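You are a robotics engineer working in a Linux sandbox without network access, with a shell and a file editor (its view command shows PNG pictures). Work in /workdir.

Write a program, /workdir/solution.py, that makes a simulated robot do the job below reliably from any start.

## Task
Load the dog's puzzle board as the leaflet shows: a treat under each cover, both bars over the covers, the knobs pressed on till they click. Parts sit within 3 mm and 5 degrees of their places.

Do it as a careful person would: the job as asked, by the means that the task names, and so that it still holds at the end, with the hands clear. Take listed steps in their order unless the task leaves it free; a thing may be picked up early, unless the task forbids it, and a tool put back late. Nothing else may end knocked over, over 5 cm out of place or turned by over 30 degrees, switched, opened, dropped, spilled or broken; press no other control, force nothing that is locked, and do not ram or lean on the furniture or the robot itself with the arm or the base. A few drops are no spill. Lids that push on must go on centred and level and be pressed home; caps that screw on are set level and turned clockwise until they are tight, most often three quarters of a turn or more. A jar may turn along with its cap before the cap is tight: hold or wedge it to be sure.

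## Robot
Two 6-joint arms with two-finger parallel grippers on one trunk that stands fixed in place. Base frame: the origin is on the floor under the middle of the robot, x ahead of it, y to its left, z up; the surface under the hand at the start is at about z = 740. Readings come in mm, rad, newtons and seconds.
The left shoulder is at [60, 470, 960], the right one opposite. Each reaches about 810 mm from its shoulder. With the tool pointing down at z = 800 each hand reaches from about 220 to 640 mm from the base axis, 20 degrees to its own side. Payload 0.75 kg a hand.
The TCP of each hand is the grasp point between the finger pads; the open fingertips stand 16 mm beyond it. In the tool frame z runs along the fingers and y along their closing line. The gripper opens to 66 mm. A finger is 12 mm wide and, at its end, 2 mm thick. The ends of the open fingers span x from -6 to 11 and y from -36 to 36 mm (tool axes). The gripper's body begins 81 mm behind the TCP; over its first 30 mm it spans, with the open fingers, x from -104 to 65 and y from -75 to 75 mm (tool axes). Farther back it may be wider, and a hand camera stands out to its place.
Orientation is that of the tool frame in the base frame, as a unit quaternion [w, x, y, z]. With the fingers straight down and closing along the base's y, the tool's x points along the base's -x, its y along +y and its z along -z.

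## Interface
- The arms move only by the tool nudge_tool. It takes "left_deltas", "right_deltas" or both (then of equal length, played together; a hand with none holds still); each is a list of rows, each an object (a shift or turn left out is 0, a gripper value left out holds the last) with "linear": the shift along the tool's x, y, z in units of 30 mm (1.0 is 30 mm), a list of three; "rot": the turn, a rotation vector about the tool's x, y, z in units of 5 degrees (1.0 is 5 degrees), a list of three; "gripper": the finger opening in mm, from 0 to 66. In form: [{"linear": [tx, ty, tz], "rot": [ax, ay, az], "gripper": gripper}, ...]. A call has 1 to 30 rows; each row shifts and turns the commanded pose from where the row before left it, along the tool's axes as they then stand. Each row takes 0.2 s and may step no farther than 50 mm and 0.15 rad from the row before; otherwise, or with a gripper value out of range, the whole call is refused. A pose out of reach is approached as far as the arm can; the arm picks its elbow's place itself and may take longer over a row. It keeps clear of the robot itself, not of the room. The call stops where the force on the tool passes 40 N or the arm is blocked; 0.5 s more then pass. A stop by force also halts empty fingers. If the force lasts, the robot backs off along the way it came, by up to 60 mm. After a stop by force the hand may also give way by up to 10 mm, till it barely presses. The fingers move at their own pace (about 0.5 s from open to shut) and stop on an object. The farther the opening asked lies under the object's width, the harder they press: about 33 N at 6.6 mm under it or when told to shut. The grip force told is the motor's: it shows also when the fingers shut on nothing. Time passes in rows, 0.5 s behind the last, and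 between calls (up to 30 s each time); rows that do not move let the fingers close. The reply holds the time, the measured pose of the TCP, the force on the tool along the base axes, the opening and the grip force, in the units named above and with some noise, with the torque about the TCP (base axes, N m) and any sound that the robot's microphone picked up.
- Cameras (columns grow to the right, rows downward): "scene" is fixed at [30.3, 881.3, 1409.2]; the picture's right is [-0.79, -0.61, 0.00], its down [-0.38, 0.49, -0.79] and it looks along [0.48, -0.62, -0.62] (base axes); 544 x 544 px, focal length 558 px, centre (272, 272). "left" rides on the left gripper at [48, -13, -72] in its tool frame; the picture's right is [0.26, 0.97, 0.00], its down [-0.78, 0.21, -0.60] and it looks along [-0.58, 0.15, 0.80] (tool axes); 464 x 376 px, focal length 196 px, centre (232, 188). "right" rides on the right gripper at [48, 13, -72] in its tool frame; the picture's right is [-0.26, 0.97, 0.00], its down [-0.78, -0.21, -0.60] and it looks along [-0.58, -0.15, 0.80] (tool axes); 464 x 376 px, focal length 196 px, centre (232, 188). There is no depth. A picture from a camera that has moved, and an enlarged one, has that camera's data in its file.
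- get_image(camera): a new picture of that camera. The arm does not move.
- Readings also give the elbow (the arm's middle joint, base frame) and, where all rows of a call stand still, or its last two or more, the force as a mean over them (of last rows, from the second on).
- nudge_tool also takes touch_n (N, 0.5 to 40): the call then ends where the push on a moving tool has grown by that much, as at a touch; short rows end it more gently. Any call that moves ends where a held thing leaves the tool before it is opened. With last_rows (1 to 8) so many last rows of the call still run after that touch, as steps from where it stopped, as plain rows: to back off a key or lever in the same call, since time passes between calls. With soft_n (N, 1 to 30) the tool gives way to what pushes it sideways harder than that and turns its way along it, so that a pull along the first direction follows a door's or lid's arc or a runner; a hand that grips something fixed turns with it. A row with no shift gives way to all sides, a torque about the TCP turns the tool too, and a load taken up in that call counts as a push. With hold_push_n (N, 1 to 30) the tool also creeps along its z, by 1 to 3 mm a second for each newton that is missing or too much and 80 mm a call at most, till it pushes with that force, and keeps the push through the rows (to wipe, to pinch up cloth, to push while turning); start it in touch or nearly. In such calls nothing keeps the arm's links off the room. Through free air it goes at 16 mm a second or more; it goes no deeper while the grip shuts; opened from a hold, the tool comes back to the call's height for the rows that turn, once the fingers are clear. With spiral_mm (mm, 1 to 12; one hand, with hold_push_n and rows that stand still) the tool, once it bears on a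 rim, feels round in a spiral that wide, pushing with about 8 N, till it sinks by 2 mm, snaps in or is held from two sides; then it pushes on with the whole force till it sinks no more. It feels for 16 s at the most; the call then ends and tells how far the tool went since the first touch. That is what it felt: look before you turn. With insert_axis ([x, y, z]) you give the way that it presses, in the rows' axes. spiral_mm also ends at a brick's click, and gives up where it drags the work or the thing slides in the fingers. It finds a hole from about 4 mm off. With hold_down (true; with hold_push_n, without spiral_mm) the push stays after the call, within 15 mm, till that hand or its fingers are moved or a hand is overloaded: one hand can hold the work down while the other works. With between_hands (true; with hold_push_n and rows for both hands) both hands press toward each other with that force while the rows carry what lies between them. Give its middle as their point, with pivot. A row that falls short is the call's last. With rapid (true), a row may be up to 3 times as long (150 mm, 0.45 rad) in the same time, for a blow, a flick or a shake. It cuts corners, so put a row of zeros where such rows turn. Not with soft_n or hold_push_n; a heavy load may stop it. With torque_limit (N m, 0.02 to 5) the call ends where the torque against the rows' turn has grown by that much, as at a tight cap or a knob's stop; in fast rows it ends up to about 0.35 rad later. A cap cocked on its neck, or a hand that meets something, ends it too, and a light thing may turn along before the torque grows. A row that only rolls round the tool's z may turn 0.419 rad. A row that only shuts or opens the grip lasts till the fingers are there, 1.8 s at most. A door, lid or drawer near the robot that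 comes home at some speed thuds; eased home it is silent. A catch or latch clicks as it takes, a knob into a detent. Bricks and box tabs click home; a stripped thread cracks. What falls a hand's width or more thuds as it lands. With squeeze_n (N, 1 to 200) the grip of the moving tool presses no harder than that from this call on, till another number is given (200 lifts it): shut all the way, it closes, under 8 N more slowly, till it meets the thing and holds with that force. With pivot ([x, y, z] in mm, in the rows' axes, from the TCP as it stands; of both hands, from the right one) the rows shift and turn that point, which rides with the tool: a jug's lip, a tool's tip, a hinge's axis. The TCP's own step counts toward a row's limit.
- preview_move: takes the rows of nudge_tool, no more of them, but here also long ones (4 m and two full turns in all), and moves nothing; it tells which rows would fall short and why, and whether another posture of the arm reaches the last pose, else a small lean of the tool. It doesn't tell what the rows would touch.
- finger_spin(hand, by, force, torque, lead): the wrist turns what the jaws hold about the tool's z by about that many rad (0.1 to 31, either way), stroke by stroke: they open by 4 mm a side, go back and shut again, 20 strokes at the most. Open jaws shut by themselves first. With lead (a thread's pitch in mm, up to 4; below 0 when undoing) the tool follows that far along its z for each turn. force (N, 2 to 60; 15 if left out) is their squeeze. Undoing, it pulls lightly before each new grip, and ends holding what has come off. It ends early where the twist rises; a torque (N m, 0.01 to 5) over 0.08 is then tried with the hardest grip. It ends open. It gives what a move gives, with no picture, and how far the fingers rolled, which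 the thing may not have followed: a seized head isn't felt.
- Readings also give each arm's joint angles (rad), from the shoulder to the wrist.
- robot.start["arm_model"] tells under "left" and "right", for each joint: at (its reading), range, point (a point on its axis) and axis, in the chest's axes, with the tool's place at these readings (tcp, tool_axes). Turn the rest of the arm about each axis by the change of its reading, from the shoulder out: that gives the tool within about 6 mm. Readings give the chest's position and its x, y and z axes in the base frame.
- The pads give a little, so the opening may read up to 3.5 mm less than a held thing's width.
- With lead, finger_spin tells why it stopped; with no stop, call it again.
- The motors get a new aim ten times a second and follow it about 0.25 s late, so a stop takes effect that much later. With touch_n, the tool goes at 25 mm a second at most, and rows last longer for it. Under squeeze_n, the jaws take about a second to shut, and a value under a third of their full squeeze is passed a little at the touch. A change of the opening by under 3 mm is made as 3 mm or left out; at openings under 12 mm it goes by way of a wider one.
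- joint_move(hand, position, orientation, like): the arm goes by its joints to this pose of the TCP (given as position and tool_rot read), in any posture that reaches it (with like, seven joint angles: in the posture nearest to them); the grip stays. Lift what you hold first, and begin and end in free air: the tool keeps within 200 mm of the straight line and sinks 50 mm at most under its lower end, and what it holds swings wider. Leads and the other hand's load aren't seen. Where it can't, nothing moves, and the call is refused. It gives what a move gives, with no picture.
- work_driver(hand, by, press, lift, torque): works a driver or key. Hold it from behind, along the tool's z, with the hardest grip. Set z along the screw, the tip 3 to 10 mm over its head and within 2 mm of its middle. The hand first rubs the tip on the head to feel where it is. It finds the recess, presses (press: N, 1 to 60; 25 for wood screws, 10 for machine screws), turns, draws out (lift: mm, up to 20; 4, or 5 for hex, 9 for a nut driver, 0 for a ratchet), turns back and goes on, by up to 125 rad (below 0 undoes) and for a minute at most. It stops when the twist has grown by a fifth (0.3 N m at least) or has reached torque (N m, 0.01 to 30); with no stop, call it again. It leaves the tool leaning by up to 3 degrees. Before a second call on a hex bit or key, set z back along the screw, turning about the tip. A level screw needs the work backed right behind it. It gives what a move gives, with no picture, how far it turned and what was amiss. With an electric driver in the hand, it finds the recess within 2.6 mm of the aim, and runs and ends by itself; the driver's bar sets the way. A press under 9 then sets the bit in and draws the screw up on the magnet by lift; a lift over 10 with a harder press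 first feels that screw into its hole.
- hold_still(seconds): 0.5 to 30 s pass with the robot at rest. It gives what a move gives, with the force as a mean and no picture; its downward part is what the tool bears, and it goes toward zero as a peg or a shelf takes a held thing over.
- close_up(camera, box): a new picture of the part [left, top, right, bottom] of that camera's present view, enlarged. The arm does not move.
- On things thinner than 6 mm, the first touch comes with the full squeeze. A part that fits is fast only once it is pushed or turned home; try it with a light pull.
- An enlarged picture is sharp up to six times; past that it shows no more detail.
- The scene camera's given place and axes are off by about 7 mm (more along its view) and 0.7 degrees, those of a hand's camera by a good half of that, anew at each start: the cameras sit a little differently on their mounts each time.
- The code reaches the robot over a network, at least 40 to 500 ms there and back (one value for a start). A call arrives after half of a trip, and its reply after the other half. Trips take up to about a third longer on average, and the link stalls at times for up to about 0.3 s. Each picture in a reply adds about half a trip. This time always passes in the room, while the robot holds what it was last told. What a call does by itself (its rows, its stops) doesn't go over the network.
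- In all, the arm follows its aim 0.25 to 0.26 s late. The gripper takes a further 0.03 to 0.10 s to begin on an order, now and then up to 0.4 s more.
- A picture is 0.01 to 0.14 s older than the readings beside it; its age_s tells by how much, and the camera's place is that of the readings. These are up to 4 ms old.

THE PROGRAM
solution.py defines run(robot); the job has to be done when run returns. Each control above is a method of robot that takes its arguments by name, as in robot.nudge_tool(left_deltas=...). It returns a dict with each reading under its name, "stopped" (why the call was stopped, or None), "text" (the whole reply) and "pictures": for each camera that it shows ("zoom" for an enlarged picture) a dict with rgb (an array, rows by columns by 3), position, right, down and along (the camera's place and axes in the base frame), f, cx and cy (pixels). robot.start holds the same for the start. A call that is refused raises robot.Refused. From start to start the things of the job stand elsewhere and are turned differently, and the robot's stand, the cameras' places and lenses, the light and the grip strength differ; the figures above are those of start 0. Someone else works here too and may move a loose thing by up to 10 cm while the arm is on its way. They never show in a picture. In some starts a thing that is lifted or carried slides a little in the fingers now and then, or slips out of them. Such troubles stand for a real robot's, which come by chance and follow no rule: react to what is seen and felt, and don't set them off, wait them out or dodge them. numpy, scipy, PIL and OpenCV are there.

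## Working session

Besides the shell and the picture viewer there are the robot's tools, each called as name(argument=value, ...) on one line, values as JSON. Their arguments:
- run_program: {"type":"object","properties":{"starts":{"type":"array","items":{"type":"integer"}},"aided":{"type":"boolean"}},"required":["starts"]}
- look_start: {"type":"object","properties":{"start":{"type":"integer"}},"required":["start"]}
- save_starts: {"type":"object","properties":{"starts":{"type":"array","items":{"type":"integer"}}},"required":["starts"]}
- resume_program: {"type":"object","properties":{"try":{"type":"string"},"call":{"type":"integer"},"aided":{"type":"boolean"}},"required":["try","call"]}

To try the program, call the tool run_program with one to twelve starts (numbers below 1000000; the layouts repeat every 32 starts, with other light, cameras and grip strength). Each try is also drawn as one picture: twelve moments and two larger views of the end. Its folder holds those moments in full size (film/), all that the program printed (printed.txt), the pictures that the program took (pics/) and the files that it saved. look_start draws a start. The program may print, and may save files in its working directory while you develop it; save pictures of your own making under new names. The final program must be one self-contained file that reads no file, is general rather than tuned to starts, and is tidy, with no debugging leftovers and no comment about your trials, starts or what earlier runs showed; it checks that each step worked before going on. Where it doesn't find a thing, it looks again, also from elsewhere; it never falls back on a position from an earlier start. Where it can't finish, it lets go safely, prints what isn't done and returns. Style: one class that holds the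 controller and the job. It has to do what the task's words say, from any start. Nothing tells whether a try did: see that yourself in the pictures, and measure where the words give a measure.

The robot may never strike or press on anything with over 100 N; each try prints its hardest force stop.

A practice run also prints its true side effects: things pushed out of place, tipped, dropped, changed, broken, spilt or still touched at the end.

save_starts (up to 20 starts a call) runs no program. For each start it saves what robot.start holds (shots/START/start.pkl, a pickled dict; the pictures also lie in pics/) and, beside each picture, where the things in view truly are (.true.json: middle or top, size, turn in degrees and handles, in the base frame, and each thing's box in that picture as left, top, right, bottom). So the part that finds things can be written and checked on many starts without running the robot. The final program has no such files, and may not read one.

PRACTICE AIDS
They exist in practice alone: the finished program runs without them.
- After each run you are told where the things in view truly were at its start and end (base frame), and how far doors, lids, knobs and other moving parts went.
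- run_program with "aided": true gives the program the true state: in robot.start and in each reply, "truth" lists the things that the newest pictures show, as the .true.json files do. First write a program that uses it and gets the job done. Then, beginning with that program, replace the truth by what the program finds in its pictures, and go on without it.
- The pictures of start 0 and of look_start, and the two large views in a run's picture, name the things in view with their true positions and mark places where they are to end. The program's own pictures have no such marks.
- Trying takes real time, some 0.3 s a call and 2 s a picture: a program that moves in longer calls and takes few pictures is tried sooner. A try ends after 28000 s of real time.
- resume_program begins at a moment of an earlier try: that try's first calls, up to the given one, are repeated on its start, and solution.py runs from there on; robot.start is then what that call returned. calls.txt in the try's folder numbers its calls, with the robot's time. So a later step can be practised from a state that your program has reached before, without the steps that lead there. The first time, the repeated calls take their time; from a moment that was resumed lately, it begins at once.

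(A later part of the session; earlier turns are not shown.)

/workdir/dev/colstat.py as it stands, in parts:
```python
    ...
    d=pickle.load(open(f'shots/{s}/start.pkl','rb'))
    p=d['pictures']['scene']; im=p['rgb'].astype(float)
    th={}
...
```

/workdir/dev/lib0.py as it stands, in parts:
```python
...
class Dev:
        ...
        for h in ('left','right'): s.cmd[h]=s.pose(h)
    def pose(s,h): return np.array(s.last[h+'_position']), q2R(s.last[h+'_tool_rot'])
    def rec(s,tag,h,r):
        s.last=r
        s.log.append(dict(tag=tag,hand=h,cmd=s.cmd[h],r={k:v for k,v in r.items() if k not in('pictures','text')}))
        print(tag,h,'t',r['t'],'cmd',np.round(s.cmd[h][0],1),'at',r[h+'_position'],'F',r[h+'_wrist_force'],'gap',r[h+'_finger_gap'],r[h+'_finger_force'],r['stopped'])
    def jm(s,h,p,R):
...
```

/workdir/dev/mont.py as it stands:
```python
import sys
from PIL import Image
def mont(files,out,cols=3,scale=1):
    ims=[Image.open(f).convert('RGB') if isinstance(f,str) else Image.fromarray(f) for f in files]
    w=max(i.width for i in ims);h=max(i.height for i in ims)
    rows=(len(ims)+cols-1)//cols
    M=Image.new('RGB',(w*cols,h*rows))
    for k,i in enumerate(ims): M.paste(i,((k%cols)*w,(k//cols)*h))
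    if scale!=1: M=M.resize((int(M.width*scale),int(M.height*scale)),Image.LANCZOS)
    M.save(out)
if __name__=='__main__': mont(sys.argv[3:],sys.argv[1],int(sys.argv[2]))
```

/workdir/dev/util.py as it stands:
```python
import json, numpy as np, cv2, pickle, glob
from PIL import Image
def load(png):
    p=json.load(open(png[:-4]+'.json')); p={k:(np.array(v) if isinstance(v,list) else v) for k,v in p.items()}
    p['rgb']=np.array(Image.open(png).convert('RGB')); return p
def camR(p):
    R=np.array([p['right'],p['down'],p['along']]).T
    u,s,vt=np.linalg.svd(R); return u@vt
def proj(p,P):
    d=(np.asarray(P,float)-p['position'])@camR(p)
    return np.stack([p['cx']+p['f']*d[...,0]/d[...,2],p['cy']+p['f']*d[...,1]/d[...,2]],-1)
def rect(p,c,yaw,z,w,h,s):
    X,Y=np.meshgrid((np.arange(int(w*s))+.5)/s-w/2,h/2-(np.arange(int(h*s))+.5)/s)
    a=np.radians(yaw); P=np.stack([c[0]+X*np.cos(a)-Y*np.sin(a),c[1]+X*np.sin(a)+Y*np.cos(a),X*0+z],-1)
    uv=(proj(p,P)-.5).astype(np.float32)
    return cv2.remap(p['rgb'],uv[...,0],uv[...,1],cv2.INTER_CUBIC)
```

```bash
cd /workdir; cat > dev/kin.py <<'EOF'
import numpy as np
from scipy.spatial.transform import Rotation as Rot
def rv(v): return Rot.from_rotvec(np.asarray(v,float)).as_matrix()
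def lg(R): return Rot.from_matrix(R).as_rotvec()
def q2R(q): return Rot.from_quat([q[1],q[2],q[3],q[0]]).as_matrix()
J6=[0,1,3,4,5,6]
def fk(m,q):
    R=np.eye(3); t=np.zeros(3); ax=[];pt=[]
    for k,j in enumerate(J6):
        a=np.array(m['axis'][j]); a=a/np.linalg.norm(a); c=np.array(m['point'][j])
        ax.append(R@a); pt.append(R@c+t)
        Q=rv(a*(q[k]-m['at'][j])); t=t+R@(c-Q@c); R=R@Q
    p=R@np.array(m['tcp'])+t; Rt=R@np.array(m['tool_axes']).T
    J=np.array([np.r_[np.cross(a,p-c),a] for a,c in zip(ax,pt)]).T
    return p+[0,0,960],Rt,J
def ik(m,p,R,q):
    q=np.array(q,float)
    for i in range(20):
        a,B,J=fk(m,q); q+=np.linalg.solve(J,np.r_[p-a,lg(R@B.T)])
    return q
EOF
python3 - <<'EOF'
import sys; sys.path.insert(0,'dev')
from util import *; from kin import *
np.set_printoptions(precision=1,suppress=True,linewidth=200)
for run,s in (('004_start0',0),('005_start3',3),('006_start1',1)):
    M=pickle.load(open(f'shots/{s}/start.pkl','rb'))['arm_model']
    for l in pickle.load(open(f'runs/{run}/log.pkl','rb')):
        if l['tag']=='pic': continue
        h=l['hand']; q=np.array(l['r'][h+'_joint angles'])[J6]
        p,R,J=fk(M[h],q); qc=ik(M[h],*l['cmd'],q)
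        F=np.r_[np.array(l['r'][h+'_wrist_force'])/1000,l['r'][h+'_ft_torque']]
        print(h[0],'fkerr',p-l['r'][h+'_position'],'q',np.degrees(q),'cmd-q mrad',(qc-q)*1000,'tau',np.round(J.T@F*10))
M=pickle.load(open(f'shots/0/start.pkl','rb'))['arm_model']
np.set_printoptions(precision=3)
for h in M:
    p,R,J=fk(M[h],np.zeros(6)); print(p,R,J)
EOF
```

```text
r fkerr [ 0.2  0.1 -0.1] q [ 22.7  -5.8 109.8   0.   77.4  22.7] cmd-q mrad [ -3.8 -26.2   1.6   0.2   0.8  -4.7] tau [ -2.  -0. -13.  -2.  -8.  -0.]
l fkerr [0.1 0.2 0. ] q [  3.1  13.1 104.7   0.   62.7 -46.7] cmd-q mrad [-2.6 -4.   2.2 -0.7 -6.1 -6.6] tau [ 1. -8. -7.  1.  0.  0.]
l fkerr [0.2 0.3 0.1] q [  3.   13.1 105.   -0.1  62.4  42.5] cmd-q mrad [-0.9 -4.  -3.8  2.6 -1.   6.3] tau [ 3. -1.  1.  1.  2. -0.]
l fkerr [ 0.1  0.2 -0. ] q [  3.   13.2 105.   -0.1  62.4  42.9] cmd-q mrad [-0.9 -5.  -3.8  2.6 -1.  -0.7] tau [ 3. -3. -1.  1.  2. -0.]
l fkerr [ 0.3  0.1 -0.1] q [  3.   13.2 105.1  -0.1  62.3  42.9] cmd-q mrad [-0.9 -5.  -4.8  2.6  1.  -0.7] tau [-1. -2. -0. -1.  2.  0.]
l fkerr [0.3 0.2 0.4] q [  3.   13.2 105.1  -0.1  62.3  42.9] cmd-q mrad [-0.9 -5.  -4.8  2.6  1.  -0.7] tau [ 0. -2. -0.  1.  2.  0.]
l fkerr [-0.1 -0.2 -0.1] q [38.3 40.3 68.8  0.  72.1  5.6] cmd-q mrad [  2.2  -7.6 -12.2   0.1   0.2  -4.4] tau [-1.  3. 16. -1. 12. -0.]
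l fkerr [-0.   0.4  0.2] q [ 44.8  51.8  44.   -7.9  90.8 -54.5] cmd-q mrad [  3.7  -1.5 -24.5  -5.4  11.7  -5.8] tau [-2.  6. 18.  1. 16.  0.]
l fkerr [ 0.1  0.3 -0. ] q [29.7 37.  74.4  9.5 75.1 66.4] cmd-q mrad [ -2.1 -47.    3.9   4.2  -5.9   4.2] tau [  1.  -2. -17.   1. -12.  -1.]
l fkerr [-0.4 -0.3 -0.6] q [  37.2   54.6   34.4    0.1   91.9 -165.5] cmd-q mrad [  1.4  -6.3 -18.3  -2.2   8.4  -4.3] tau [-1. 12. 21.  0. 18.  0.]
r fkerr [-0.  -0.1 -0.2] q [ 22.8  -5.4 109.7  -0.1  77.6  22.8] cmd-q mrad [ -5.8 -32.7   2.1   2.3  -2.   -6.7] tau [ -0.  -1. -17.   0.  -9.   0.]
l fkerr [-0.2 -0.1 -0.3] q [34.4 41.2 66.9  0.1 73.3 -0.2] cmd-q mrad [  3.7  -4.  -15.3  -2.   -4.3  -5. ] tau [-1.  8. 20. -1. 14.  0.]
l fkerr [ 0.4  0.4 -0.4] q [34.4 41.4 66.6  0.  73.1 -0.4] cmd-q mrad [ 3.7 -8.  -9.3  0.  -1.3 -1. ] tau [-2.  1. 12. -0. 10.  0.]
l fkerr [ 0.1 -0.5  0.3] q [34.7 48.5 69.3  0.1 62.  -0.4] cmd-q mrad [-2.3  5.3  7.  -2.  -8.  -1. ] tau [ 6.  4. -7.  2. -8. -0.]
l fkerr [-0.  -0.1 -0.1] q [35.6 45.3 75.1 -0.1 59.4  0.6] cmd-q mrad [  0.1  -7.1  21.6   2.  -11.   -0.6] tau [  1. -24. -49.   0. -28.  -0.]
l fkerr [-0.1 -0.4 -0.1] q [36.6 41.8 81.4 -0.3 56.1  1.7] cmd-q mrad [ 0.8  0.8 17.2  5.1 -5.6 -1.9] tau [  1. -20. -48.   0. -28.  -0.]
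l fkerr [-0.  -0.3  0.3] q [37.6 39.2 86.6 -0.5 53.6  2.9] cmd-q mrad [ 3.9 -2.3 24.5  9.1 -9.9 -2.9] tau [ -5. -23. -50.  -1. -27.   0.]
l fkerr [ 0.3  0.  -0.1] q [38.7 36.4 92.  -0.6 51.   4.2] cmd-q mrad [ 6.5  1.  20.2 10.1 -9.7 -3.3] tau [  2. -20. -47.   0. -25.  -0.]
l fkerr [ 0.5 -0.1 -0.1] q [40.  33.9 96.8 -0.7 48.7  5.6] cmd-q mrad [  6.8   0.9  22.2  12.2 -11.7  -4.9] tau [ -8. -20. -49.  -3. -26.  -0.]
l fkerr [-0.4  0.4 -0.5] q [ 41.4  31.6 101.3  -0.8  46.5   7.1] cmd-q mrad [  7.1   0.3  23.4  14.2 -13.2  -5.7] tau [ -9. -14. -41.  -4. -22.  -0.]
l fkerr [-0.2 -0.3  0.2] q [ 42.9  29.3 105.7  -0.9  44.3   8.6] cmd-q mrad [  8.4   2.7  22.2  16.2 -11.5  -4.4] tau [-11. -15. -46.  -5. -25.  -0.]
l fkerr [-0.6 -0.2  0.4] q [42.9 17.6 98.7 -0.6 65.1  8. ] cmd-q mrad [ -6.4 -13.3   3.1  10.1 -13.4  -9.1] tau [ 5. 13.  8.  2. -1. -0.]
r fkerr [ 0.   0.3 -0.4] q [ 22.8  -5.4 109.7   0.   77.6  22.8] cmd-q mrad [ -5.9 -32.9   2.6   0.3  -2.2  -6.7] tau [  1.   0. -11.   1.  -6.   0.]
l fkerr [ 0.1 -0.  -0.1] q [-28.3 -13.6 117.5   0.   77.4   1.8] cmd-q mrad [ -2.4 -23.5   0.5   0.    0.5  -4.7] tau [  1.  -2. -17.   1.  -8.   0.]
l fkerr [-0.1  0.1 -0.2] q [17.2 49.7 51.4  0.  80.2  1.3] cmd-q mrad [  3.1  -7.9 -14.9   0.    1.4   1.3] tau [-1. 13. 23. -0. 16. -0.]
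l fkerr [-0.  -0.3  0. ] q [ 20.3  13.  128.2 -77.4   3.   80.6] cmd-q mrad [  1.6 -34.6   6.8 -47.4  -1.3  50. ] tau [  1.  -1. -19.  -0.  -2.   0.]
l fkerr [ 0.1  0.8 -0.1] q [12.1 58.7 38.5 -0.8 64.   1.8] cmd-q mrad [ -2.2  -6.7 -19.    4.9   5.2  -5.2] tau [ 1. 12. 22.  1. 18.  0.]
l fkerr [-0.1  0.3 -0. ] q [13.6 31.4 97.5 -8.9 14.3 10.9] cmd-q mrad [  2.9 -45.9   9.4   1.6 -15.7   0.9] tau [-1.  7. -9. -0. -4. -0.]
l fkerr [ 0.2 -0.1  0.1] q [27.1 28.8 92.6  0.1 61.4  1.6] cmd-q mrad [  4.7 -41.  -14.2  -1.9   6.7   2.5] tau [ 0. 13. 12. -0.  3. -0.]
l fkerr [-0.2 -0.1  0. ] q [ 32.3  -3.4 150.9  34.9  -7.2 -29.5] cmd-q mrad [  3.1 -26.9   4.5  30.   -4.  -28.1] tau [ 6.  3. -9. -1.  0. -0.]
l fkerr [0.2 0.2 0.2] q [ 29.8  -8.  143.3   0.5  46.4   2.8] cmd-q mrad [  1.7 -20.7 -14.2  -8.9   6.5  11.8] tau [ 0.  7.  6.  1. -1.  0.]
l fkerr [-0.1  0.4 -0.1] q [-0.5 23.2 98.5  0.  59.1  1.9] cmd-q mrad [ -0.8  -0.9 -19.4   0.1   7.8  -1.1] tau [-1.  5. 16. -0.  9. -0.]
l fkerr [-0.7  0.2 -0.1] q [  5.1  -7.  154.9  35.8  -7.8 -29.5] cmd-q mrad [  2.6 -22.6   1.8  30.3  -5.5 -33.2] tau [  0.   2. -11.  -1.  -2.  -0.]
l fkerr [-0.2  0.   0.2] q [11.  29.7 87.6  0.3 63.6  1.3] cmd-q mrad [  2.3  -2.8 -18.9  -5.    7.2   6.3] tau [ 1.  5. 19.  1. 11.  0.]
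l fkerr [-0.   0.   0.1] q [ 15.5  -0.5 147.3  36.9  -6.  -31.9] cmd-q mrad [  4.  -28.1   6.7   8.9 -12.2  -8.3] tau [  0.  -1. -14.  -0.  -3.  -0.]
l fkerr [ 0.2  0.3 -0.2] q [ 6.3 44.4 66.5 -0.5 50.1  1.7] cmd-q mrad [ -0.6  -6.  -21.   -2.6  10.6   1.4] tau [ 0.  6. 20.  0. 13. -0.]
l fkerr [0.4 0.1 0.6] q [  8.2  24.  110.7 -17.    8.4  19.6] cmd-q mrad [  2.5 -40.1   8.4 -12.5 -14.8  12.1] tau [  0.   6. -12.   0.  -5.   0.]
l fkerr [-0.5  0.  -0.4] q [ -6.8 -19.7 122.7  -0.3  77.9  -6.8] cmd-q mrad [ -5.3 -21.5   1.7   4.9   4.3  -6.2] tau [  2.  -1. -14.   2. -10.   0.]
r fkerr [-0.2 -0.1 -0.6] q [45.5 26.5 91.9  0.2 63.  25.5] cmd-q mrad [  4.7  -3.1 -15.   -2.6  -6.5   3.8] tau [ 1.  8. 21. -0. 12. -0.]
r fkerr [-0.3  0.3 -0.5] q [34.5 53.9 42.4  0.  84.7 14.6] cmd-q mrad [ -3.7  -3.2 -23.1   0.2   9.8  -6.5] tau [ 2. 11. 23.  1. 19.  0.]
r fkerr [0.3 0.3 0.1] q [31.5 28.4 91.7  0.  62.5 11.6] cmd-q mrad [ -1.8 -44.9   4.    0.2  -3.6  -3.6] tau [ -2.  -2. -19.  -1. -12.  -0.]
r fkerr [-0.1  0.1 -0.1] q [23.5 62.1 26.3 -0.1 92.7  3.6] cmd-q mrad [ -3.1  -2.6 -22.4   2.    6.5  -5.8] tau [ 1. 11. 18.  0. 18. -0.]
r fkerr [ 0.2  0.4 -0.5] q [ 14.   20.6 106.4   0.   55.3  13.7] cmd-q mrad [ -4.7 -41.7   3.    0.2  -0.9  -0.5] tau [ -3.   3. -14.  -1. -10.  -0.]
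r fkerr [ 0.3 -0.2 -0. ] q [ 38.5  -7.2 149.6 -64.4  23.6  95.7] cmd-q mrad [  5.3 -27.2   6.4 -13.8  -5.3  16.6] tau [  3.  -1. -13.  -2.  -4.  -0.]
r fkerr [-0.  -0.5 -0.6] q [ 67.9  20.4 103.4 -13.8  28.5  23.6] cmd-q mrad [  3.2  -1.7 -17.7   3.2   3.6  -4.5] tau [-5.  7. 16.  0.  7. -0.]
r fkerr [0.1 0.1 0.2] q [ 57.5  20.5 103.1  -2.7  27.7   4.5] cmd-q mrad [ -2.7  -2.7 -13.4   2.   -4.2  -3.9] tau [ 6.  0. 12.  1.  7. -0.]
r fkerr [ 0.1 -0.2  0.2] q [ 37.9  27.2  92.   15.2  33.8 -27.6] cmd-q mrad [ -1.7  -2.8 -16.4   2.5   3.4  -4.5] tau [ 5.  3. 14. -0.  7. -0.]
[ 119.5    470.01  1759.726] [[ 1.     0.001 -0.001]
 [-0.001  1.    -0.   ]
 [ 0.001  0.     1.   ]] [[  0.01  799.726 499.733   0.066 199.712   0.011]
 [-59.5    -0.043  -0.027   0.014   0.002   0.079]
 [  0.    -59.5     0.042   0.      0.027   0.   ]
 [  0.      0.      0.      0.     -0.      0.   ]
 [  0.      1.      1.      0.      1.      0.   ]
 [ -1.      0.     -0.     -1.      0.     -1.   ]]
[ 119.38  -469.954 1759.817] [[ 1.    -0.001 -0.001]
 [ 0.001  1.     0.   ]
 [ 0.001  0.     1.   ]] [[ -0.046 799.817 499.813  -0.087 199.825  -0.025]
 [ 59.38   -0.043  -0.027  -0.147   0.005  -0.15 ]
 [  0.    -59.38    0.193  -0.      0.148   0.   ]
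 [  0.      0.      0.     -0.     -0.      0.   ]
 [  0.      1.      1.     -0.      1.      0.   ]
 [  1.      0.      0.      1.      0.      1.   ]]
```

```bash
cd /workdir; cat > dev/calib_board.py <<'EOF'
import sys; sys.path.insert(0,'dev')
from util import *; from kin import rv,lg
from scipy.optimize import least_squares
from scipy import ndimage as ndi
from mont import mont
np.set_printoptions(precision=2,suppress=True,linewidth=200)
def ngon(n,R,a0): 
    a=np.radians(a0+360/n*np.arange(n)); return np.c_[np.cos(a),np.sin(a)]*R
def samp(V,k,lo=.15):
    W=np.roll(V,-1,0); t=np.linspace(lo,1-lo,k) if k>1 else np.array([.5])
    P=(V[:,None]*(1-t[:,None])+W[:,None]*t[:,None]).reshape(-1,2); D=np.repeat(W-V,k,0); return P,D/np.linalg.norm(D,axis=1)[:,None]
names='x0 dx y0 rr sq tri trc pen oa ob hex xt yt'.split()
g0=np.array([-106,76,46,28,25.5,19.3,34,25.7,33,23,27.5,-46,46.])
def model(g):
    x0,dx,y0,rr,sq,tri,trc,pen,oa,ob,hx,xt,yt=g
    L=[]
    P,D=samp(np.array([[150,-95],[150,95],[-150,95],[-150,-95.]]),40,.06); L.append((P,-D))
    def add(V,c,k,lo=.15):
        P,D=samp(V,k,lo); L.append((P+c,D))
    add(ngon(32,rr/np.cos(np.pi/32),0),[x0,-y0],1)
    add(ngon(4,sq*2**.5,45),[x0+dx,-y0],8)
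    add(ngon(3,tri*2,90),[x0+2*dx,-y0],10,.22)
    P,D=samp(ngon(3,trc*2,-90),2,.48); L.append((P+[x0+2*dx,-y0],D))
    add(ngon(5,pen/np.cos(np.pi/5),90),[xt,yt],6)
    add(ngon(32,1/np.cos(np.pi/32),0)*[oa,ob],[xt+dx,yt],1)
    add(ngon(6,hx/np.cos(np.pi/6),0),[xt+2*dx,yt],6)
    P=np.vstack([l[0] for l in L]); D=np.vstack([l[1] for l in L])
    return np.c_[P,P[:,0]*0],np.c_[D,D[:,0]*0]   # wood lies to the right of D
groups=[]
for run,pose in (('004_start0',(469,145,-33)),('006_start1',(465,49,-27))):
    L=pickle.load(open(f'runs/{run}/log.pkl','rb')); cur=None
    for l in L:
        if l['tag']!='pic': cur=None; continue
        if l['name'] in('board','boardz') and l['cam']!='scene':
            if cur is None: cur=dict(pics=[],T=(rv([0,0,np.radians(pose[2])]),np.array([pose[0],pose[1],776.])),cam=l['cam'],run=run); groups.append(cur)
            cur['pics'].append(l['pic'])
groups.append(dict(pics=[load('runs/002_start0/pics/006_zoom.png')],T=(rv([0,0,np.radians(-33)]),np.array([469,145,776.])),cam='scene',run='2'))
def world(T,x,P): return P@(rv(x[:3])@T[0]).T+T[1]+x[3:]
def measure(p,T,x,g,span,fine):
    P,D=model(g); u=proj(p,world(T,x,P)); t=proj(p,world(T,x,P+D*.1))-u; t/=np.linalg.norm(t,axis=1)[:,None]
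    w=proj(p,world(T,x,P+np.cross([0,0,1],D)*.1))-u
    n=np.c_[-t[:,1],t[:,0]]; sc=(n*w).sum(1)*10; n*=np.sign(sc)[:,None]; sc=abs(sc)
    s=np.linspace(-span,span,61); pts=u[:,None]+n[:,None]*(s[None,:,None]*sc[:,None,None])
    I=p['rgb'].astype(np.float32); H,W=I.shape[:2]
    ok=(pts.min(1)>1).all(1)&(pts[...,0].max(1)<W-1)&(pts[...,1].max(1)<H-1)&((world(T,x,P)-p['position'])@p['along']>20)
    C=cv2.remap(cv2.GaussianBlur(I,(0,0),.7),(pts[...,0]-.5).astype(np.float32),(pts[...,1]-.5).astype(np.float32),cv2.INTER_CUBIC)
    G=-np.gradient(C[...,0],axis=1)
    wood=(C[...,0]>1.4*C[...,2])&(C[...,0]>130)
    G=G*np.roll(wood,6,1); G[:,:6]=0
    if fine:
        pk=(G>=np.roll(G,1,1))&(G>=np.roll(G,-1,1))&(G>0.3*G.max(1,keepdims=True))&(G>1); k=pk.argmax(1)
    else: k=G.argmax(1)
    ok&=G[np.arange(len(k)),k]>1.5
    fing=((C.max(2)-C.min(2)<14)&(C.max(2)<85)).any(1)
    if fine: ok&=~fing
    return np.where(ok)[0],(u+n*(s[k]*sc)[:,None])[ok],n[ok],sc[ok]
g=g0.copy()
for G in groups:
    best=None
    for tr in range(12):
        x=np.r_[np.random.randn(3)*.02,np.random.randn(3)*6]*(tr>0); p=G['pics'][0]
        for span in (14,10,8,6,4,3,3):
            i,u,n,sc=measure(p,G['T'],x,g,span,False); P=model(g)[0][i]
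            f=lambda x:np.r_[((proj(p,world(G['T'],x,P))-u)*n).sum(1)/sc,x[:3]*20,x[3:]/20]
            r=least_squares(f,x,loss='cauchy',f_scale=span/5); x=r.x
        sc=(abs(r.fun)<.8).sum()
        if best is None or sc>best[0]: best=(sc,x,len(i))
    G['x']=best[1]; print(G['cam'],best[0],best[2],np.degrees(G['x'][:3]),G['x'][3:])
for it in range(4):
    M=[(k,p)+measure(p,G['T'],G['x'],g,2.5,True) for k,G in enumerate(groups) for p in G['pics'] if p['f']>300]
    def f(z):
        P=model(z[:len(g)])[0]; X=z[len(g):].reshape(-1,6)
        return np.concatenate([((proj(p,world(groups[k]['T'],X[k],P[i]))-u)*n).sum(1)/sc for k,p,i,u,n,sc in M])
    r=least_squares(f,np.r_[g,np.concatenate([G['x'] for G in groups])],loss='cauchy',f_scale=.2)
    g=r.x[:len(g)]
    for G,x in zip(groups,r.x[len(g):].reshape(-1,6)): G['x']=x
    print(dict(zip(names,g.round(2).tolist())),np.median(abs(r.fun)))
for G in groups: print(G['cam'],G['run'],np.degrees(G['x'][:3]),G['x'][3:])
pickle.dump(groups,open('tmp/groups.pkl','wb'))
EOF
time python3 dev/calib_board.py
```

```text
left 146 215 [ 1.3  -1.28 -2.09] [1.83 1.73 4.43]
left 129 235 [ 0.83 -1.36 -2.02] [6.56 0.97 6.46]
left 125 150 [ 1.03 -0.74 -1.9 ] [-1.74  0.06  2.94]
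left 142 235 [ 0.4  -1.61 -1.33] [ 4.78 -0.1   2.78]
right 120 192 [ 0.6   1.58 -0.16] [-0.87 -2.26 -3.37]
right 130 198 [ 1.16  0.67 -0.6 ] [ 1.83  0.28 -1.32]
right 109 191 [1.11 0.49 0.17] [2.53 0.12 4.53]
scene 242 351 [-0.66 -0.04  0.13] [ 1.39 -4.37 13.62]
{'x0': -106.57, 'dx': 76.24, 'y0': 45.97, 'rr': 28.02, 'sq': 25.65, 'tri': 21.24, 'trc': 34.38, 'pen': 26.07, 'oa': 32.95, 'ob': 23.15, 'hex': 27.66, 'xt': -46.22, 'yt': 46.18} 0.18679451227627256
{'x0': -106.32, 'dx': 76.31, 'y0': 46.18, 'rr': 28.02, 'sq': 25.7, 'tri': 22.67, 'trc': 34.62, 'pen': 26.08, 'oa': 32.99, 'ob': 23.13, 'hex': 27.71, 'xt': -46.09, 'yt': 46.18} 0.17775258261374868
{'x0': -106.3, 'dx': 76.32, 'y0': 46.14, 'rr': 28.03, 'sq': 25.72, 'tri': 22.67, 'trc': 34.61, 'pen': 26.07, 'oa': 32.96, 'ob': 23.12, 'hex': 27.7, 'xt': -46.06, 'yt': 46.2} 0.18054789304685115
{'x0': -106.3, 'dx': 76.3, 'y0': 46.13, 'rr': 27.99, 'sq': 25.72, 'tri': 22.65, 'trc': 34.57, 'pen': 26.06, 'oa': 32.97, 'ob': 23.13, 'hex': 27.69, 'xt': -46.06, 'yt': 46.2} 0.18666673469752554
left 004_start0 [ 1.26 -1.48 -2.27] [0.95 2.08 4.68]
left 004_start0 [ 0.9  -1.71 -1.9 ] [5.97 0.79 6.17]
left 004_start0 [ 1.18 -1.26 -2.28] [-2.93  0.56  2.46]
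left 004_start0 [ 1.07 -1.7  -1.58] [ 4.61 -0.67  3.47]
right 006_start1 [ 0.72  1.45 -0.31] [ 0.16 -1.45 -4.17]
right 006_start1 [ 1.04  1.16 -0.06] [ 1.81  0.31 -1.4 ]
right 006_start1 [1.3  0.62 0.06] [2.68 0.36 4.78]
scene 2 [-0.62 -0.03  0.12] [ 1.9  -5.38 12.78]
real	0m13.530s
user	0m16.858s
sys	0m0.837s
```

```bash
cd /workdir; cat > dev/calib2.py <<'EOF'
import sys; sys.path.insert(0,'dev')
from util import *; from kin import rv,lg
from scipy import ndimage as ndi
np.set_printoptions(precision=2,suppress=True,linewidth=200)
groups=pickle.load(open('tmp/groups.pkl','rb'))
def world(T,x,P): return (P*1.003)@(rv(x[:3])@T[0]).T+T[1]+x[3:]
a=np.linspace(0,2*np.pi,90,endpoint=False)
def scan(centres,rs,zs):
    S=np.zeros((len(rs),len(zs)))
    for G in groups:
        for p in G['pics']:
            if p['f']<300: continue
            I=np.log(cv2.GaussianBlur(p['rgb'].astype(np.float32),(0,0),.8)+10); gx=np.gradient(I,axis=1); gy=np.gradient(I,axis=0)
            for c in centres:
                for i,r in enumerate(rs):
                    P=np.stack(np.broadcast_arrays(c[0]+r*np.cos(a)[None],c[1]+r*np.sin(a)[None],zs[:,None]),-1)
                    u=proj(p,world(G['T'],G['x'],P)); t=np.roll(u,-1,1)-np.roll(u,1,1); t/=np.linalg.norm(t,axis=2)[...,None]
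                    m=lambda A:cv2.remap(A,(u[...,0]-.5).astype(np.float32),(u[...,1]-.5).astype(np.float32),cv2.INTER_LINEAR)
                    e=np.linalg.norm(m(gx)*t[...,1:]-m(gy)*t[...,:1],axis=2)
                    S[i]+=np.minimum(e,.12).sum(1)
    S=S-ndi.gaussian_filter(S,6)
    pk=(S==ndi.maximum_filter(S,5)); o=sorted([(round(S[i,j],1),round(rs[i],2),round(zs[j],2)) for i,j in zip(*np.where(pk))],reverse=True)[:8]
    print([tuple(map(float,v)) for v in o])
W=[(-106+76*k,-46) for k in range(3)]+[(-46+76*k,46) for k in range(3)]
print('wells'); scan(W,np.arange(12,20,.2),np.arange(-36,-4,.25))
print('round'); scan(W[:1],np.arange(24,30,.2),np.arange(-14,2,.25))
print('post'); scan([(-122,46),(122,-46)],np.arange(3,18,.2),np.arange(-2,40,.25))
# thickness of the board
for G in groups[4:]:
    p=G['pics'][-1]; I=np.log(cv2.GaussianBlur(p['rgb'].astype(np.float32),(0,0),.8)+10); g=I[...,0]-I[...,1]
    zs=np.arange(-45,-20,.5); 
    for y in (-95,95):
        P=np.stack(np.broadcast_arrays(np.linspace(-130,130,100)[None],y,zs[:,None]),-1); u=proj(p,world(G['T'],G['x'],P)).astype(np.float32)
        v=cv2.remap(g,u[...,0]-.5,u[...,1]-.5,cv2.INTER_LINEAR,borderValue=0).mean(1); d=np.gradient(v); print(zs[d.argmax()],d.max().round(3),end=' | ')
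EOF
time python3 dev/calib2.py
```

```text
wells
[(114.4, 16.4, -9.5), (20.2, 16.2, -29.25), (19.4, 14.2, -27.75), (19.1, 13.6, -27.0), (16.6, 14.4, -30.75), (16.4, 19.8, -4.25), (14.0, 15.6, -24.0), (13.1, 12.4, -23.25)]
round
[(15.1, 27.8, 0.25), (14.8, 26.8, -1.0), (5.6, 24.8, -6.75), (4.4, 26.2, -7.75), (4.1, 24.0, -4.0), (4.0, 26.6, -8.75), (1.8, 28.4, -3.25), (0.4, 25.0, -10.5)]
post
[(6.1, 5.2, 26.75), (5.5, 8.2, 4.75), (5.3, 11.6, 3.5), (5.0, 8.0, 25.75), (4.9, 12.0, 4.5), (4.7, 9.6, 2.75), (4.6, 5.2, 8.5), (4.6, 4.4, 33.5)]
-35.5 0.009 | -44.0 0.003 | -36.0 0.011 | -44.0 0.003 | -35.0 0.005 | -45.0 0.003 | -43.0 0.002 | -36.0 0.027 | 
real	0m7.888s
user	0m7.997s
sys	0m0.080s
```

```bash
cd /workdir; cat >> dev/calib2.py <<'EOF'
EOF
sed -n '1,24p' dev/calib2.py | grep -v "^print\|^W=" > tmp/c2.py; cat >> tmp/c2.py <<'EOF'
for px in (118,119,120,121,122):
    print(px); scan([(-px,46),(px,-46)],np.arange(3,18,.2),np.arange(-2,40,.25))
from mont import mont
out=[]
for G in groups:
    for p in G['pics']:
        if p['f']<300: continue
        for c in [(-120,46),(120,-46)]:
            u0=proj(p,world(G['T'],G['x'],np.array([c[0],c[1],15.]))); d=(world(G['T'],G['x'],np.array([c[0],c[1],15.]))-p['position'])@p['along']; r=30*p['f']/d
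            if not(r*.6<u0[0]<p['rgb'].shape[1]-r*.6 and r*.6<u0[1]<p['rgb'].shape[0]-r*.6): continue
            s=160/r; A=np.array([[s,0,160-s*(u0[0]-.5)],[0,s,160-s*(u0[1]-.5)]]); im=cv2.warpAffine(p['rgb'],A,(320,320),flags=cv2.INTER_CUBIC)
            for rr,z in ((14,0),(14,5),(6.5,5),(6.5,32.5),(5,34)):
                u=proj(p,world(G['T'],G['x'],np.c_[c[0]+rr*np.cos(a),c[1]+rr*np.sin(a),a*0+z][::2])); u=(u-u0)*s+160
                for v in u: cv2.circle(im,(int(v[0]),int(v[1])),1,(0,255,255),-1)
            out.append(im)
mont(out[:8],'tmp/a.png',4)
EOF
python3 tmp/c2.py
```

```text
118
[(14.7, 5.4, 29.5), (9.0, 15.6, 1.25), (8.8, 14.8, 3.5), (8.8, 14.6, 2.75), (8.3, 8.2, 25.0), (7.3, 7.6, 3.5), (5.5, 10.4, 6.75), (5.5, 3.0, 34.5)]
119
[(10.1, 5.6, 29.0), (7.6, 8.0, 30.75), (6.7, 16.6, 5.0), (6.5, 14.8, 2.25), (6.4, 10.4, 6.25), (6.4, 3.8, 34.5), (6.0, 15.2, 0.25), (4.9, 8.0, 2.25)]
120
[(9.3, 5.2, 28.25), (8.1, 9.0, 30.75), (7.8, 10.4, 4.5), (6.0, 15.6, -0.5), (5.6, 5.4, 0.25), (5.5, 6.8, 26.75), (5.3, 3.6, 34.25), (5.1, 17.6, 5.25)]
121
[(8.7, 5.2, 27.75), (5.7, 5.6, 0.25), (5.5, 7.2, 25.75), (5.1, 10.0, 30.75), (5.1, 9.0, 20.5), (5.0, 11.6, 4.5), (4.8, 16.0, -1.0), (4.4, 3.8, 21.25)]
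122
[(6.1, 5.2, 26.75), (5.5, 8.2, 4.75), (5.3, 11.6, 3.5), (5.0, 8.0, 25.75), (4.9, 12.0, 4.5), (4.7, 9.6, 2.75), (4.6, 5.2, 8.5), (4.6, 4.4, 33.5)]
```

View /workdir/tmp/a.png

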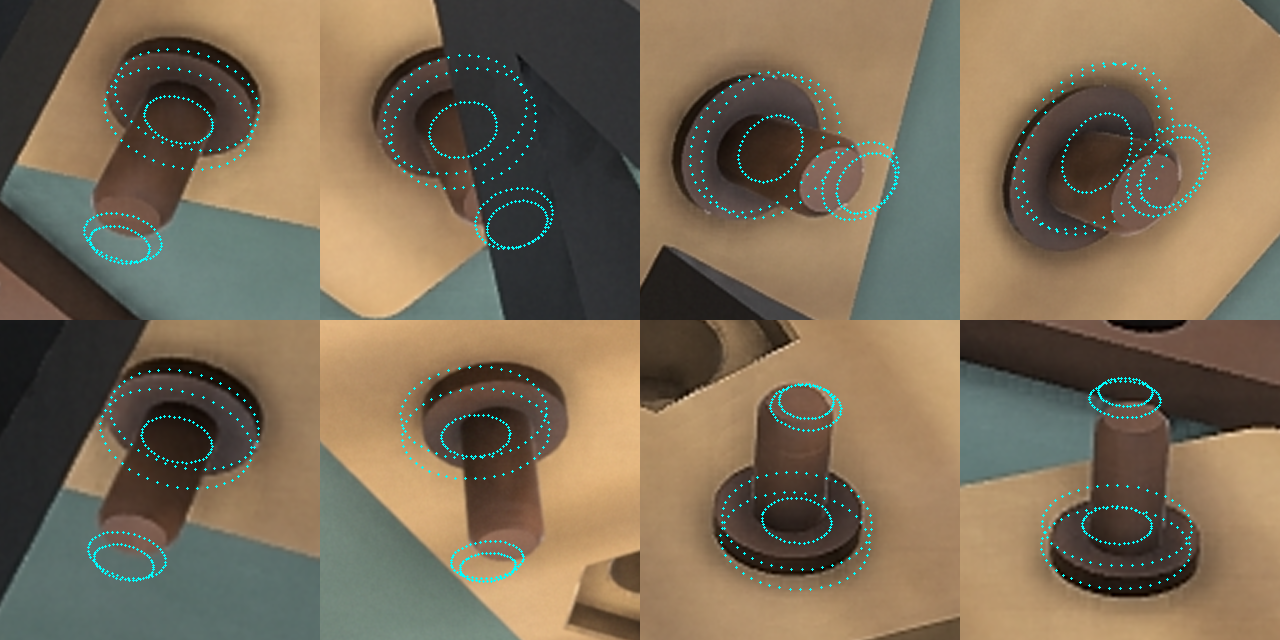

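```bash
cd /workdir; sed -i 's/for px in (118,119,120,121,122)/for px in (114,115,115.5,116,116.5,117)/; s/\[(-120,46),(120,-46)\]/[(-116,46),(116,-46)]/; s/((14,0),(14,5),(6.5,5),(6.5,32.5),(5,34))/((14,0),(14,4),(7,4),(7,28),(5.4,30))/' tmp/c2.py; python3 tmp/c2.py
```

```text
114
[(15.1, 5.4, 32.5), (11.5, 6.6, 31.0), (9.4, 5.6, 4.5), (9.2, 15.2, 4.75), (8.7, 14.0, 6.75), (8.4, 3.6, 2.5), (6.6, 11.8, -1.0), (6.1, 16.0, 3.5)]
115
[(25.4, 5.2, 31.0), (17.0, 14.0, 4.75), (13.4, 6.2, 4.0), (9.6, 13.8, 0.25), (8.3, 16.0, 2.5), (7.8, 7.2, 22.75), (7.2, 7.4, 26.0), (7.1, 7.2, 24.75)]
115.5
[(33.6, 5.4, 30.75), (23.5, 13.8, 5.0), (17.2, 7.2, 29.0), (16.0, 6.4, 4.0), (14.6, 7.2, 5.0), (11.0, 14.0, 0.0), (10.5, 15.2, 2.25), (10.5, 7.2, 23.0)]
116
[(38.9, 5.4, 30.75), (26.7, 14.0, 5.25), (17.1, 6.8, 4.0), (17.0, 7.0, 29.0), (13.2, 14.8, 2.0), (11.5, 7.4, 22.75), (11.0, 14.2, -0.25), (9.8, 6.6, 8.75)]
116.5
[(39.3, 5.4, 30.5), (25.0, 13.8, 4.5), (16.7, 6.8, 4.5), (13.9, 15.0, 2.0), (13.5, 7.0, 29.0), (11.2, 7.2, 27.25), (11.1, 7.6, 26.0), (11.1, 7.2, 23.5)]
117
[(29.6, 5.8, 30.25), (18.4, 14.4, 4.75), (13.5, 7.2, 4.75), (12.6, 15.0, 1.5), (10.1, 7.8, 25.75), (9.5, 7.2, 27.0), (8.9, 3.0, 0.75), (8.1, 7.2, 23.25)]
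```

View /workdir/tmp/a.png

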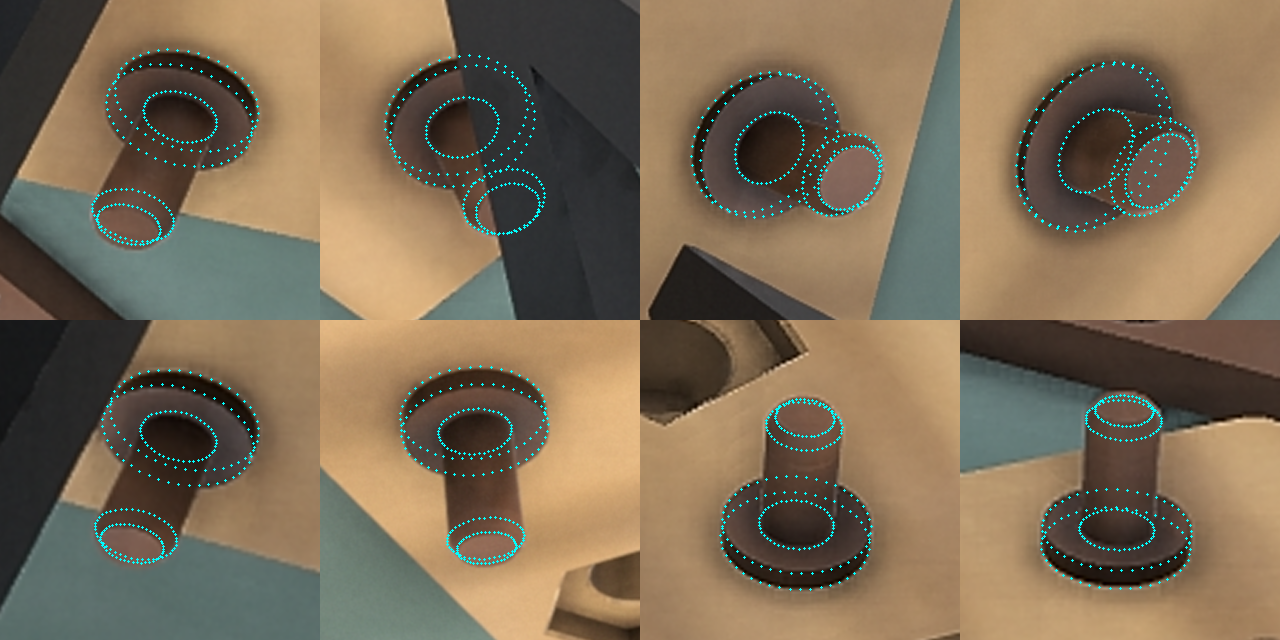

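```bash
cd /workdir; cat > dev/calib3.py <<'EOF'
import sys; sys.path.insert(0,'dev')
from util import *; from kin import rv,lg,q2R
from scipy.optimize import least_squares
from mont import mont
np.set_printoptions(precision=2,suppress=True,linewidth=200)
# finger shape from the start pictures; each camera has its own mount error
data=[]
mounts={'left':[],'right':[]}
for s in range(16):
    d=pickle.load(open(f'shots/{s}/start.pkl','rb'))
    for h in ('left','right'):
        p=dict(d['pictures'][h]); Rt=q2R(d[h+'_tool_rot']); 
        mounts[h].append(np.r_[Rt.T@(p['position']-d[h+'_position']),(Rt.T@camR(p)).T.ravel()])
        data.append([h,p,d[h+'_finger_gap']])
M={h:np.mean(v,0) for h,v in mounts.items()}
np.set_printoptions(precision=4); print(M, np.std(mounts['left'],0)); np.set_printoptions(precision=2)
for D in data:
    h,p,g=D; m=M[h]; p.update(position=m[:3],right=m[3:6],down=m[6:9],along=m[9:12])
names='a b t c d w c2'.split()
g0=np.array([-3,7,2,-26,15,16,15.])
def edges(g,side,gap):
    a,b,t,c,d,w,c2=g; y=gap/2
    V=np.array([[d,y+w,-25],[b,y+t,16],[b,y,16],[a,y,16],[c,y,-25]])*[1,side,1]
    out=[]
    for i,(lo,hi,n) in zip((0,2,3),((.15,.95,14),(.2,.8,4),(.05,.8,14))):
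        tt=np.linspace(lo,hi,n)[:,None]; out.append((V[i]*(1-tt)+V[i+1]*tt,np.tile(V[i+1]-V[i],(n,1))*side))
    return np.vstack([o[0] for o in out]),np.vstack([o[1] for o in out])
def model(g,gap):
    A=[edges(g,s,gap) for s in (-1,1)]; return np.vstack([a[0] for a in A]),np.vstack([a[1] for a in A])
def w(x,P): return (P-[48,0,-72])@rv(x[:3]).T+[48,0,-72]+x[3:]
def measure(p,x,g,gap,span):
    P,D=model(g,gap); u=proj(p,w(x,P)); t=proj(p,w(x,P+D*.01))-u; t/=np.linalg.norm(t,axis=1)[:,None]; n=np.c_[-t[:,1],t[:,0]]
    s=np.linspace(-span,span,81); pts=(u[:,None]+n[:,None]*s[None,:,None]-.5).astype(np.float32)
    C=cv2.remap(cv2.GaussianBlur(p['rgb'].astype(np.float32),(0,0),.6),pts[...,0],pts[...,1],cv2.INTER_CUBIC)
    G=np.gradient(np.minimum(C[...,1],115),axis=1); k=G.argmax(1); ok=G.max(1)>(6*span/40)
    return np.where(ok)[0],(u+n*s[k][:,None])[ok],n[ok]
g=g0.copy(); X=np.zeros((len(data),6))
for span in (22,16,10,6,4,3,3):
    Ms=[measure(p,x,g,gap,span) for (h,p,gap),x in zip(data,X)]
    def res(g,x,k):
        i,u,n=Ms[k]; return np.r_[((proj(data[k][1],w(x,model(g,data[k][2])[0][i]))-u)*n).sum(1)]
    from scipy.sparse import lil_matrix
    def f(z):
        Y=z[7:].reshape(-1,6); return np.concatenate([np.r_[np.arcsinh(res(z[:7],Y[k],k)/(span/6))*span/6,Y[k,:3]/.004*.3,Y[k,3:]/2.3*.3] for k in range(len(data))])
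    r=least_squares(f,np.r_[g,X.ravel()],max_nfev=8); g=r.x[:7]; X=r.x[7:].reshape(-1,6)
    print(span,dict(zip(names,g.round(2).tolist())),np.median(abs(r.fun)))
print(X[:,3:].std(0),X[:,3:].mean(0),np.degrees(X[:,:3]).std(0)); print(X[:8,3:])
out=[]
for k in range(8):
    h,p,gap=data[k]; im=cv2.resize(p['rgb'][90:290,60:400],None,fx=1.5,fy=1.5,interpolation=cv2.INTER_CUBIC)
    for v in (proj(p,w(X[k],model(g,gap)[0]))-[60,90])*1.5: cv2.circle(im,(int(v[0]),int(v[1])),1,(255,255,0),-1)
    out.append(im)
mont(out[:6],'tmp/a.png',3)
EOF
time python3 dev/calib3.py
```

```text
{'left': array([ 48.4697, -12.6989, -73.4278,   0.2563,   0.9666,  -0.0004,  -0.7758,   0.2055,  -0.5966,  -0.5765,   0.1532,   0.8026]), 'right': array([ 48.4024,  12.7227, -72.1309,  -0.256 ,   0.9667,   0.0004,  -0.7755,  -0.2051,  -0.597 ,  -0.5771,  -0.1532,   0.8022])} [0.5037 0.6191 0.2682 0.0009 0.0002 0.001  0.0009 0.001  0.0012 0.0012 0.001  0.0009]
22 {'a': 0.7, 'b': 10.74, 't': -1.31, 'c': -2.37, 'd': 22.8, 'w': 3.75, 'c2': 383.79} 0.539429339924998
16 {'a': -0.82, 'b': 9.58, 't': -0.41, 'c': -7.27, 'd': 20.39, 'w': 9.97, 'c2': 47881.54} 0.3579561044857618
10 {'a': -0.83, 'b': 10.02, 't': -1.96, 'c': -7.77, 'd': 20.29, 'w': 9.75, 'c2': -1627972.94} 0.28171171482303037
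6 {'a': -0.76, 'b': 10.39, 't': -3.32, 'c': -7.81, 'd': 20.47, 'w': 9.03, 'c2': 143261618.64} 0.23885238150755733
4 {'a': -0.78, 'b': 10.35, 't': -3.11, 'c': -7.8, 'd': 20.46, 'w': 9.14, 'c2': 3151755610.18} 0.24618747823979872
3 {'a': -0.73, 'b': 10.37, 't': -3.09, 'c': -7.86, 'd': 20.5, 'w': 9.02, 'c2': -6303511220.35} 0.23121045588285294
3 {'a': -0.71, 'b': 10.33, 't': -2.94, 'c': -7.85, 'd': 20.56, 'w': 8.81, 'c2': -100856179525.66} 0.2293493713345648
[2.82 2.52 4.32] [-0.   -0.68  0.28] [1.01 0.32 0.41]
[[ 1.7  -0.47 -2.79]
 [-0.5  -0.12  4.09]
 [-1.51 -0.72  3.81]
 [ 1.63  0.34  3.97]
 [-1.67 -3.12 -3.8 ]
 [-1.82 -1.49  2.15]
 [-0.89 -2.34 -5.06]
 [ 1.44  3.71  2.86]]
real	0m48.424s
user	0m54.334s
sys	0m0.244s
```

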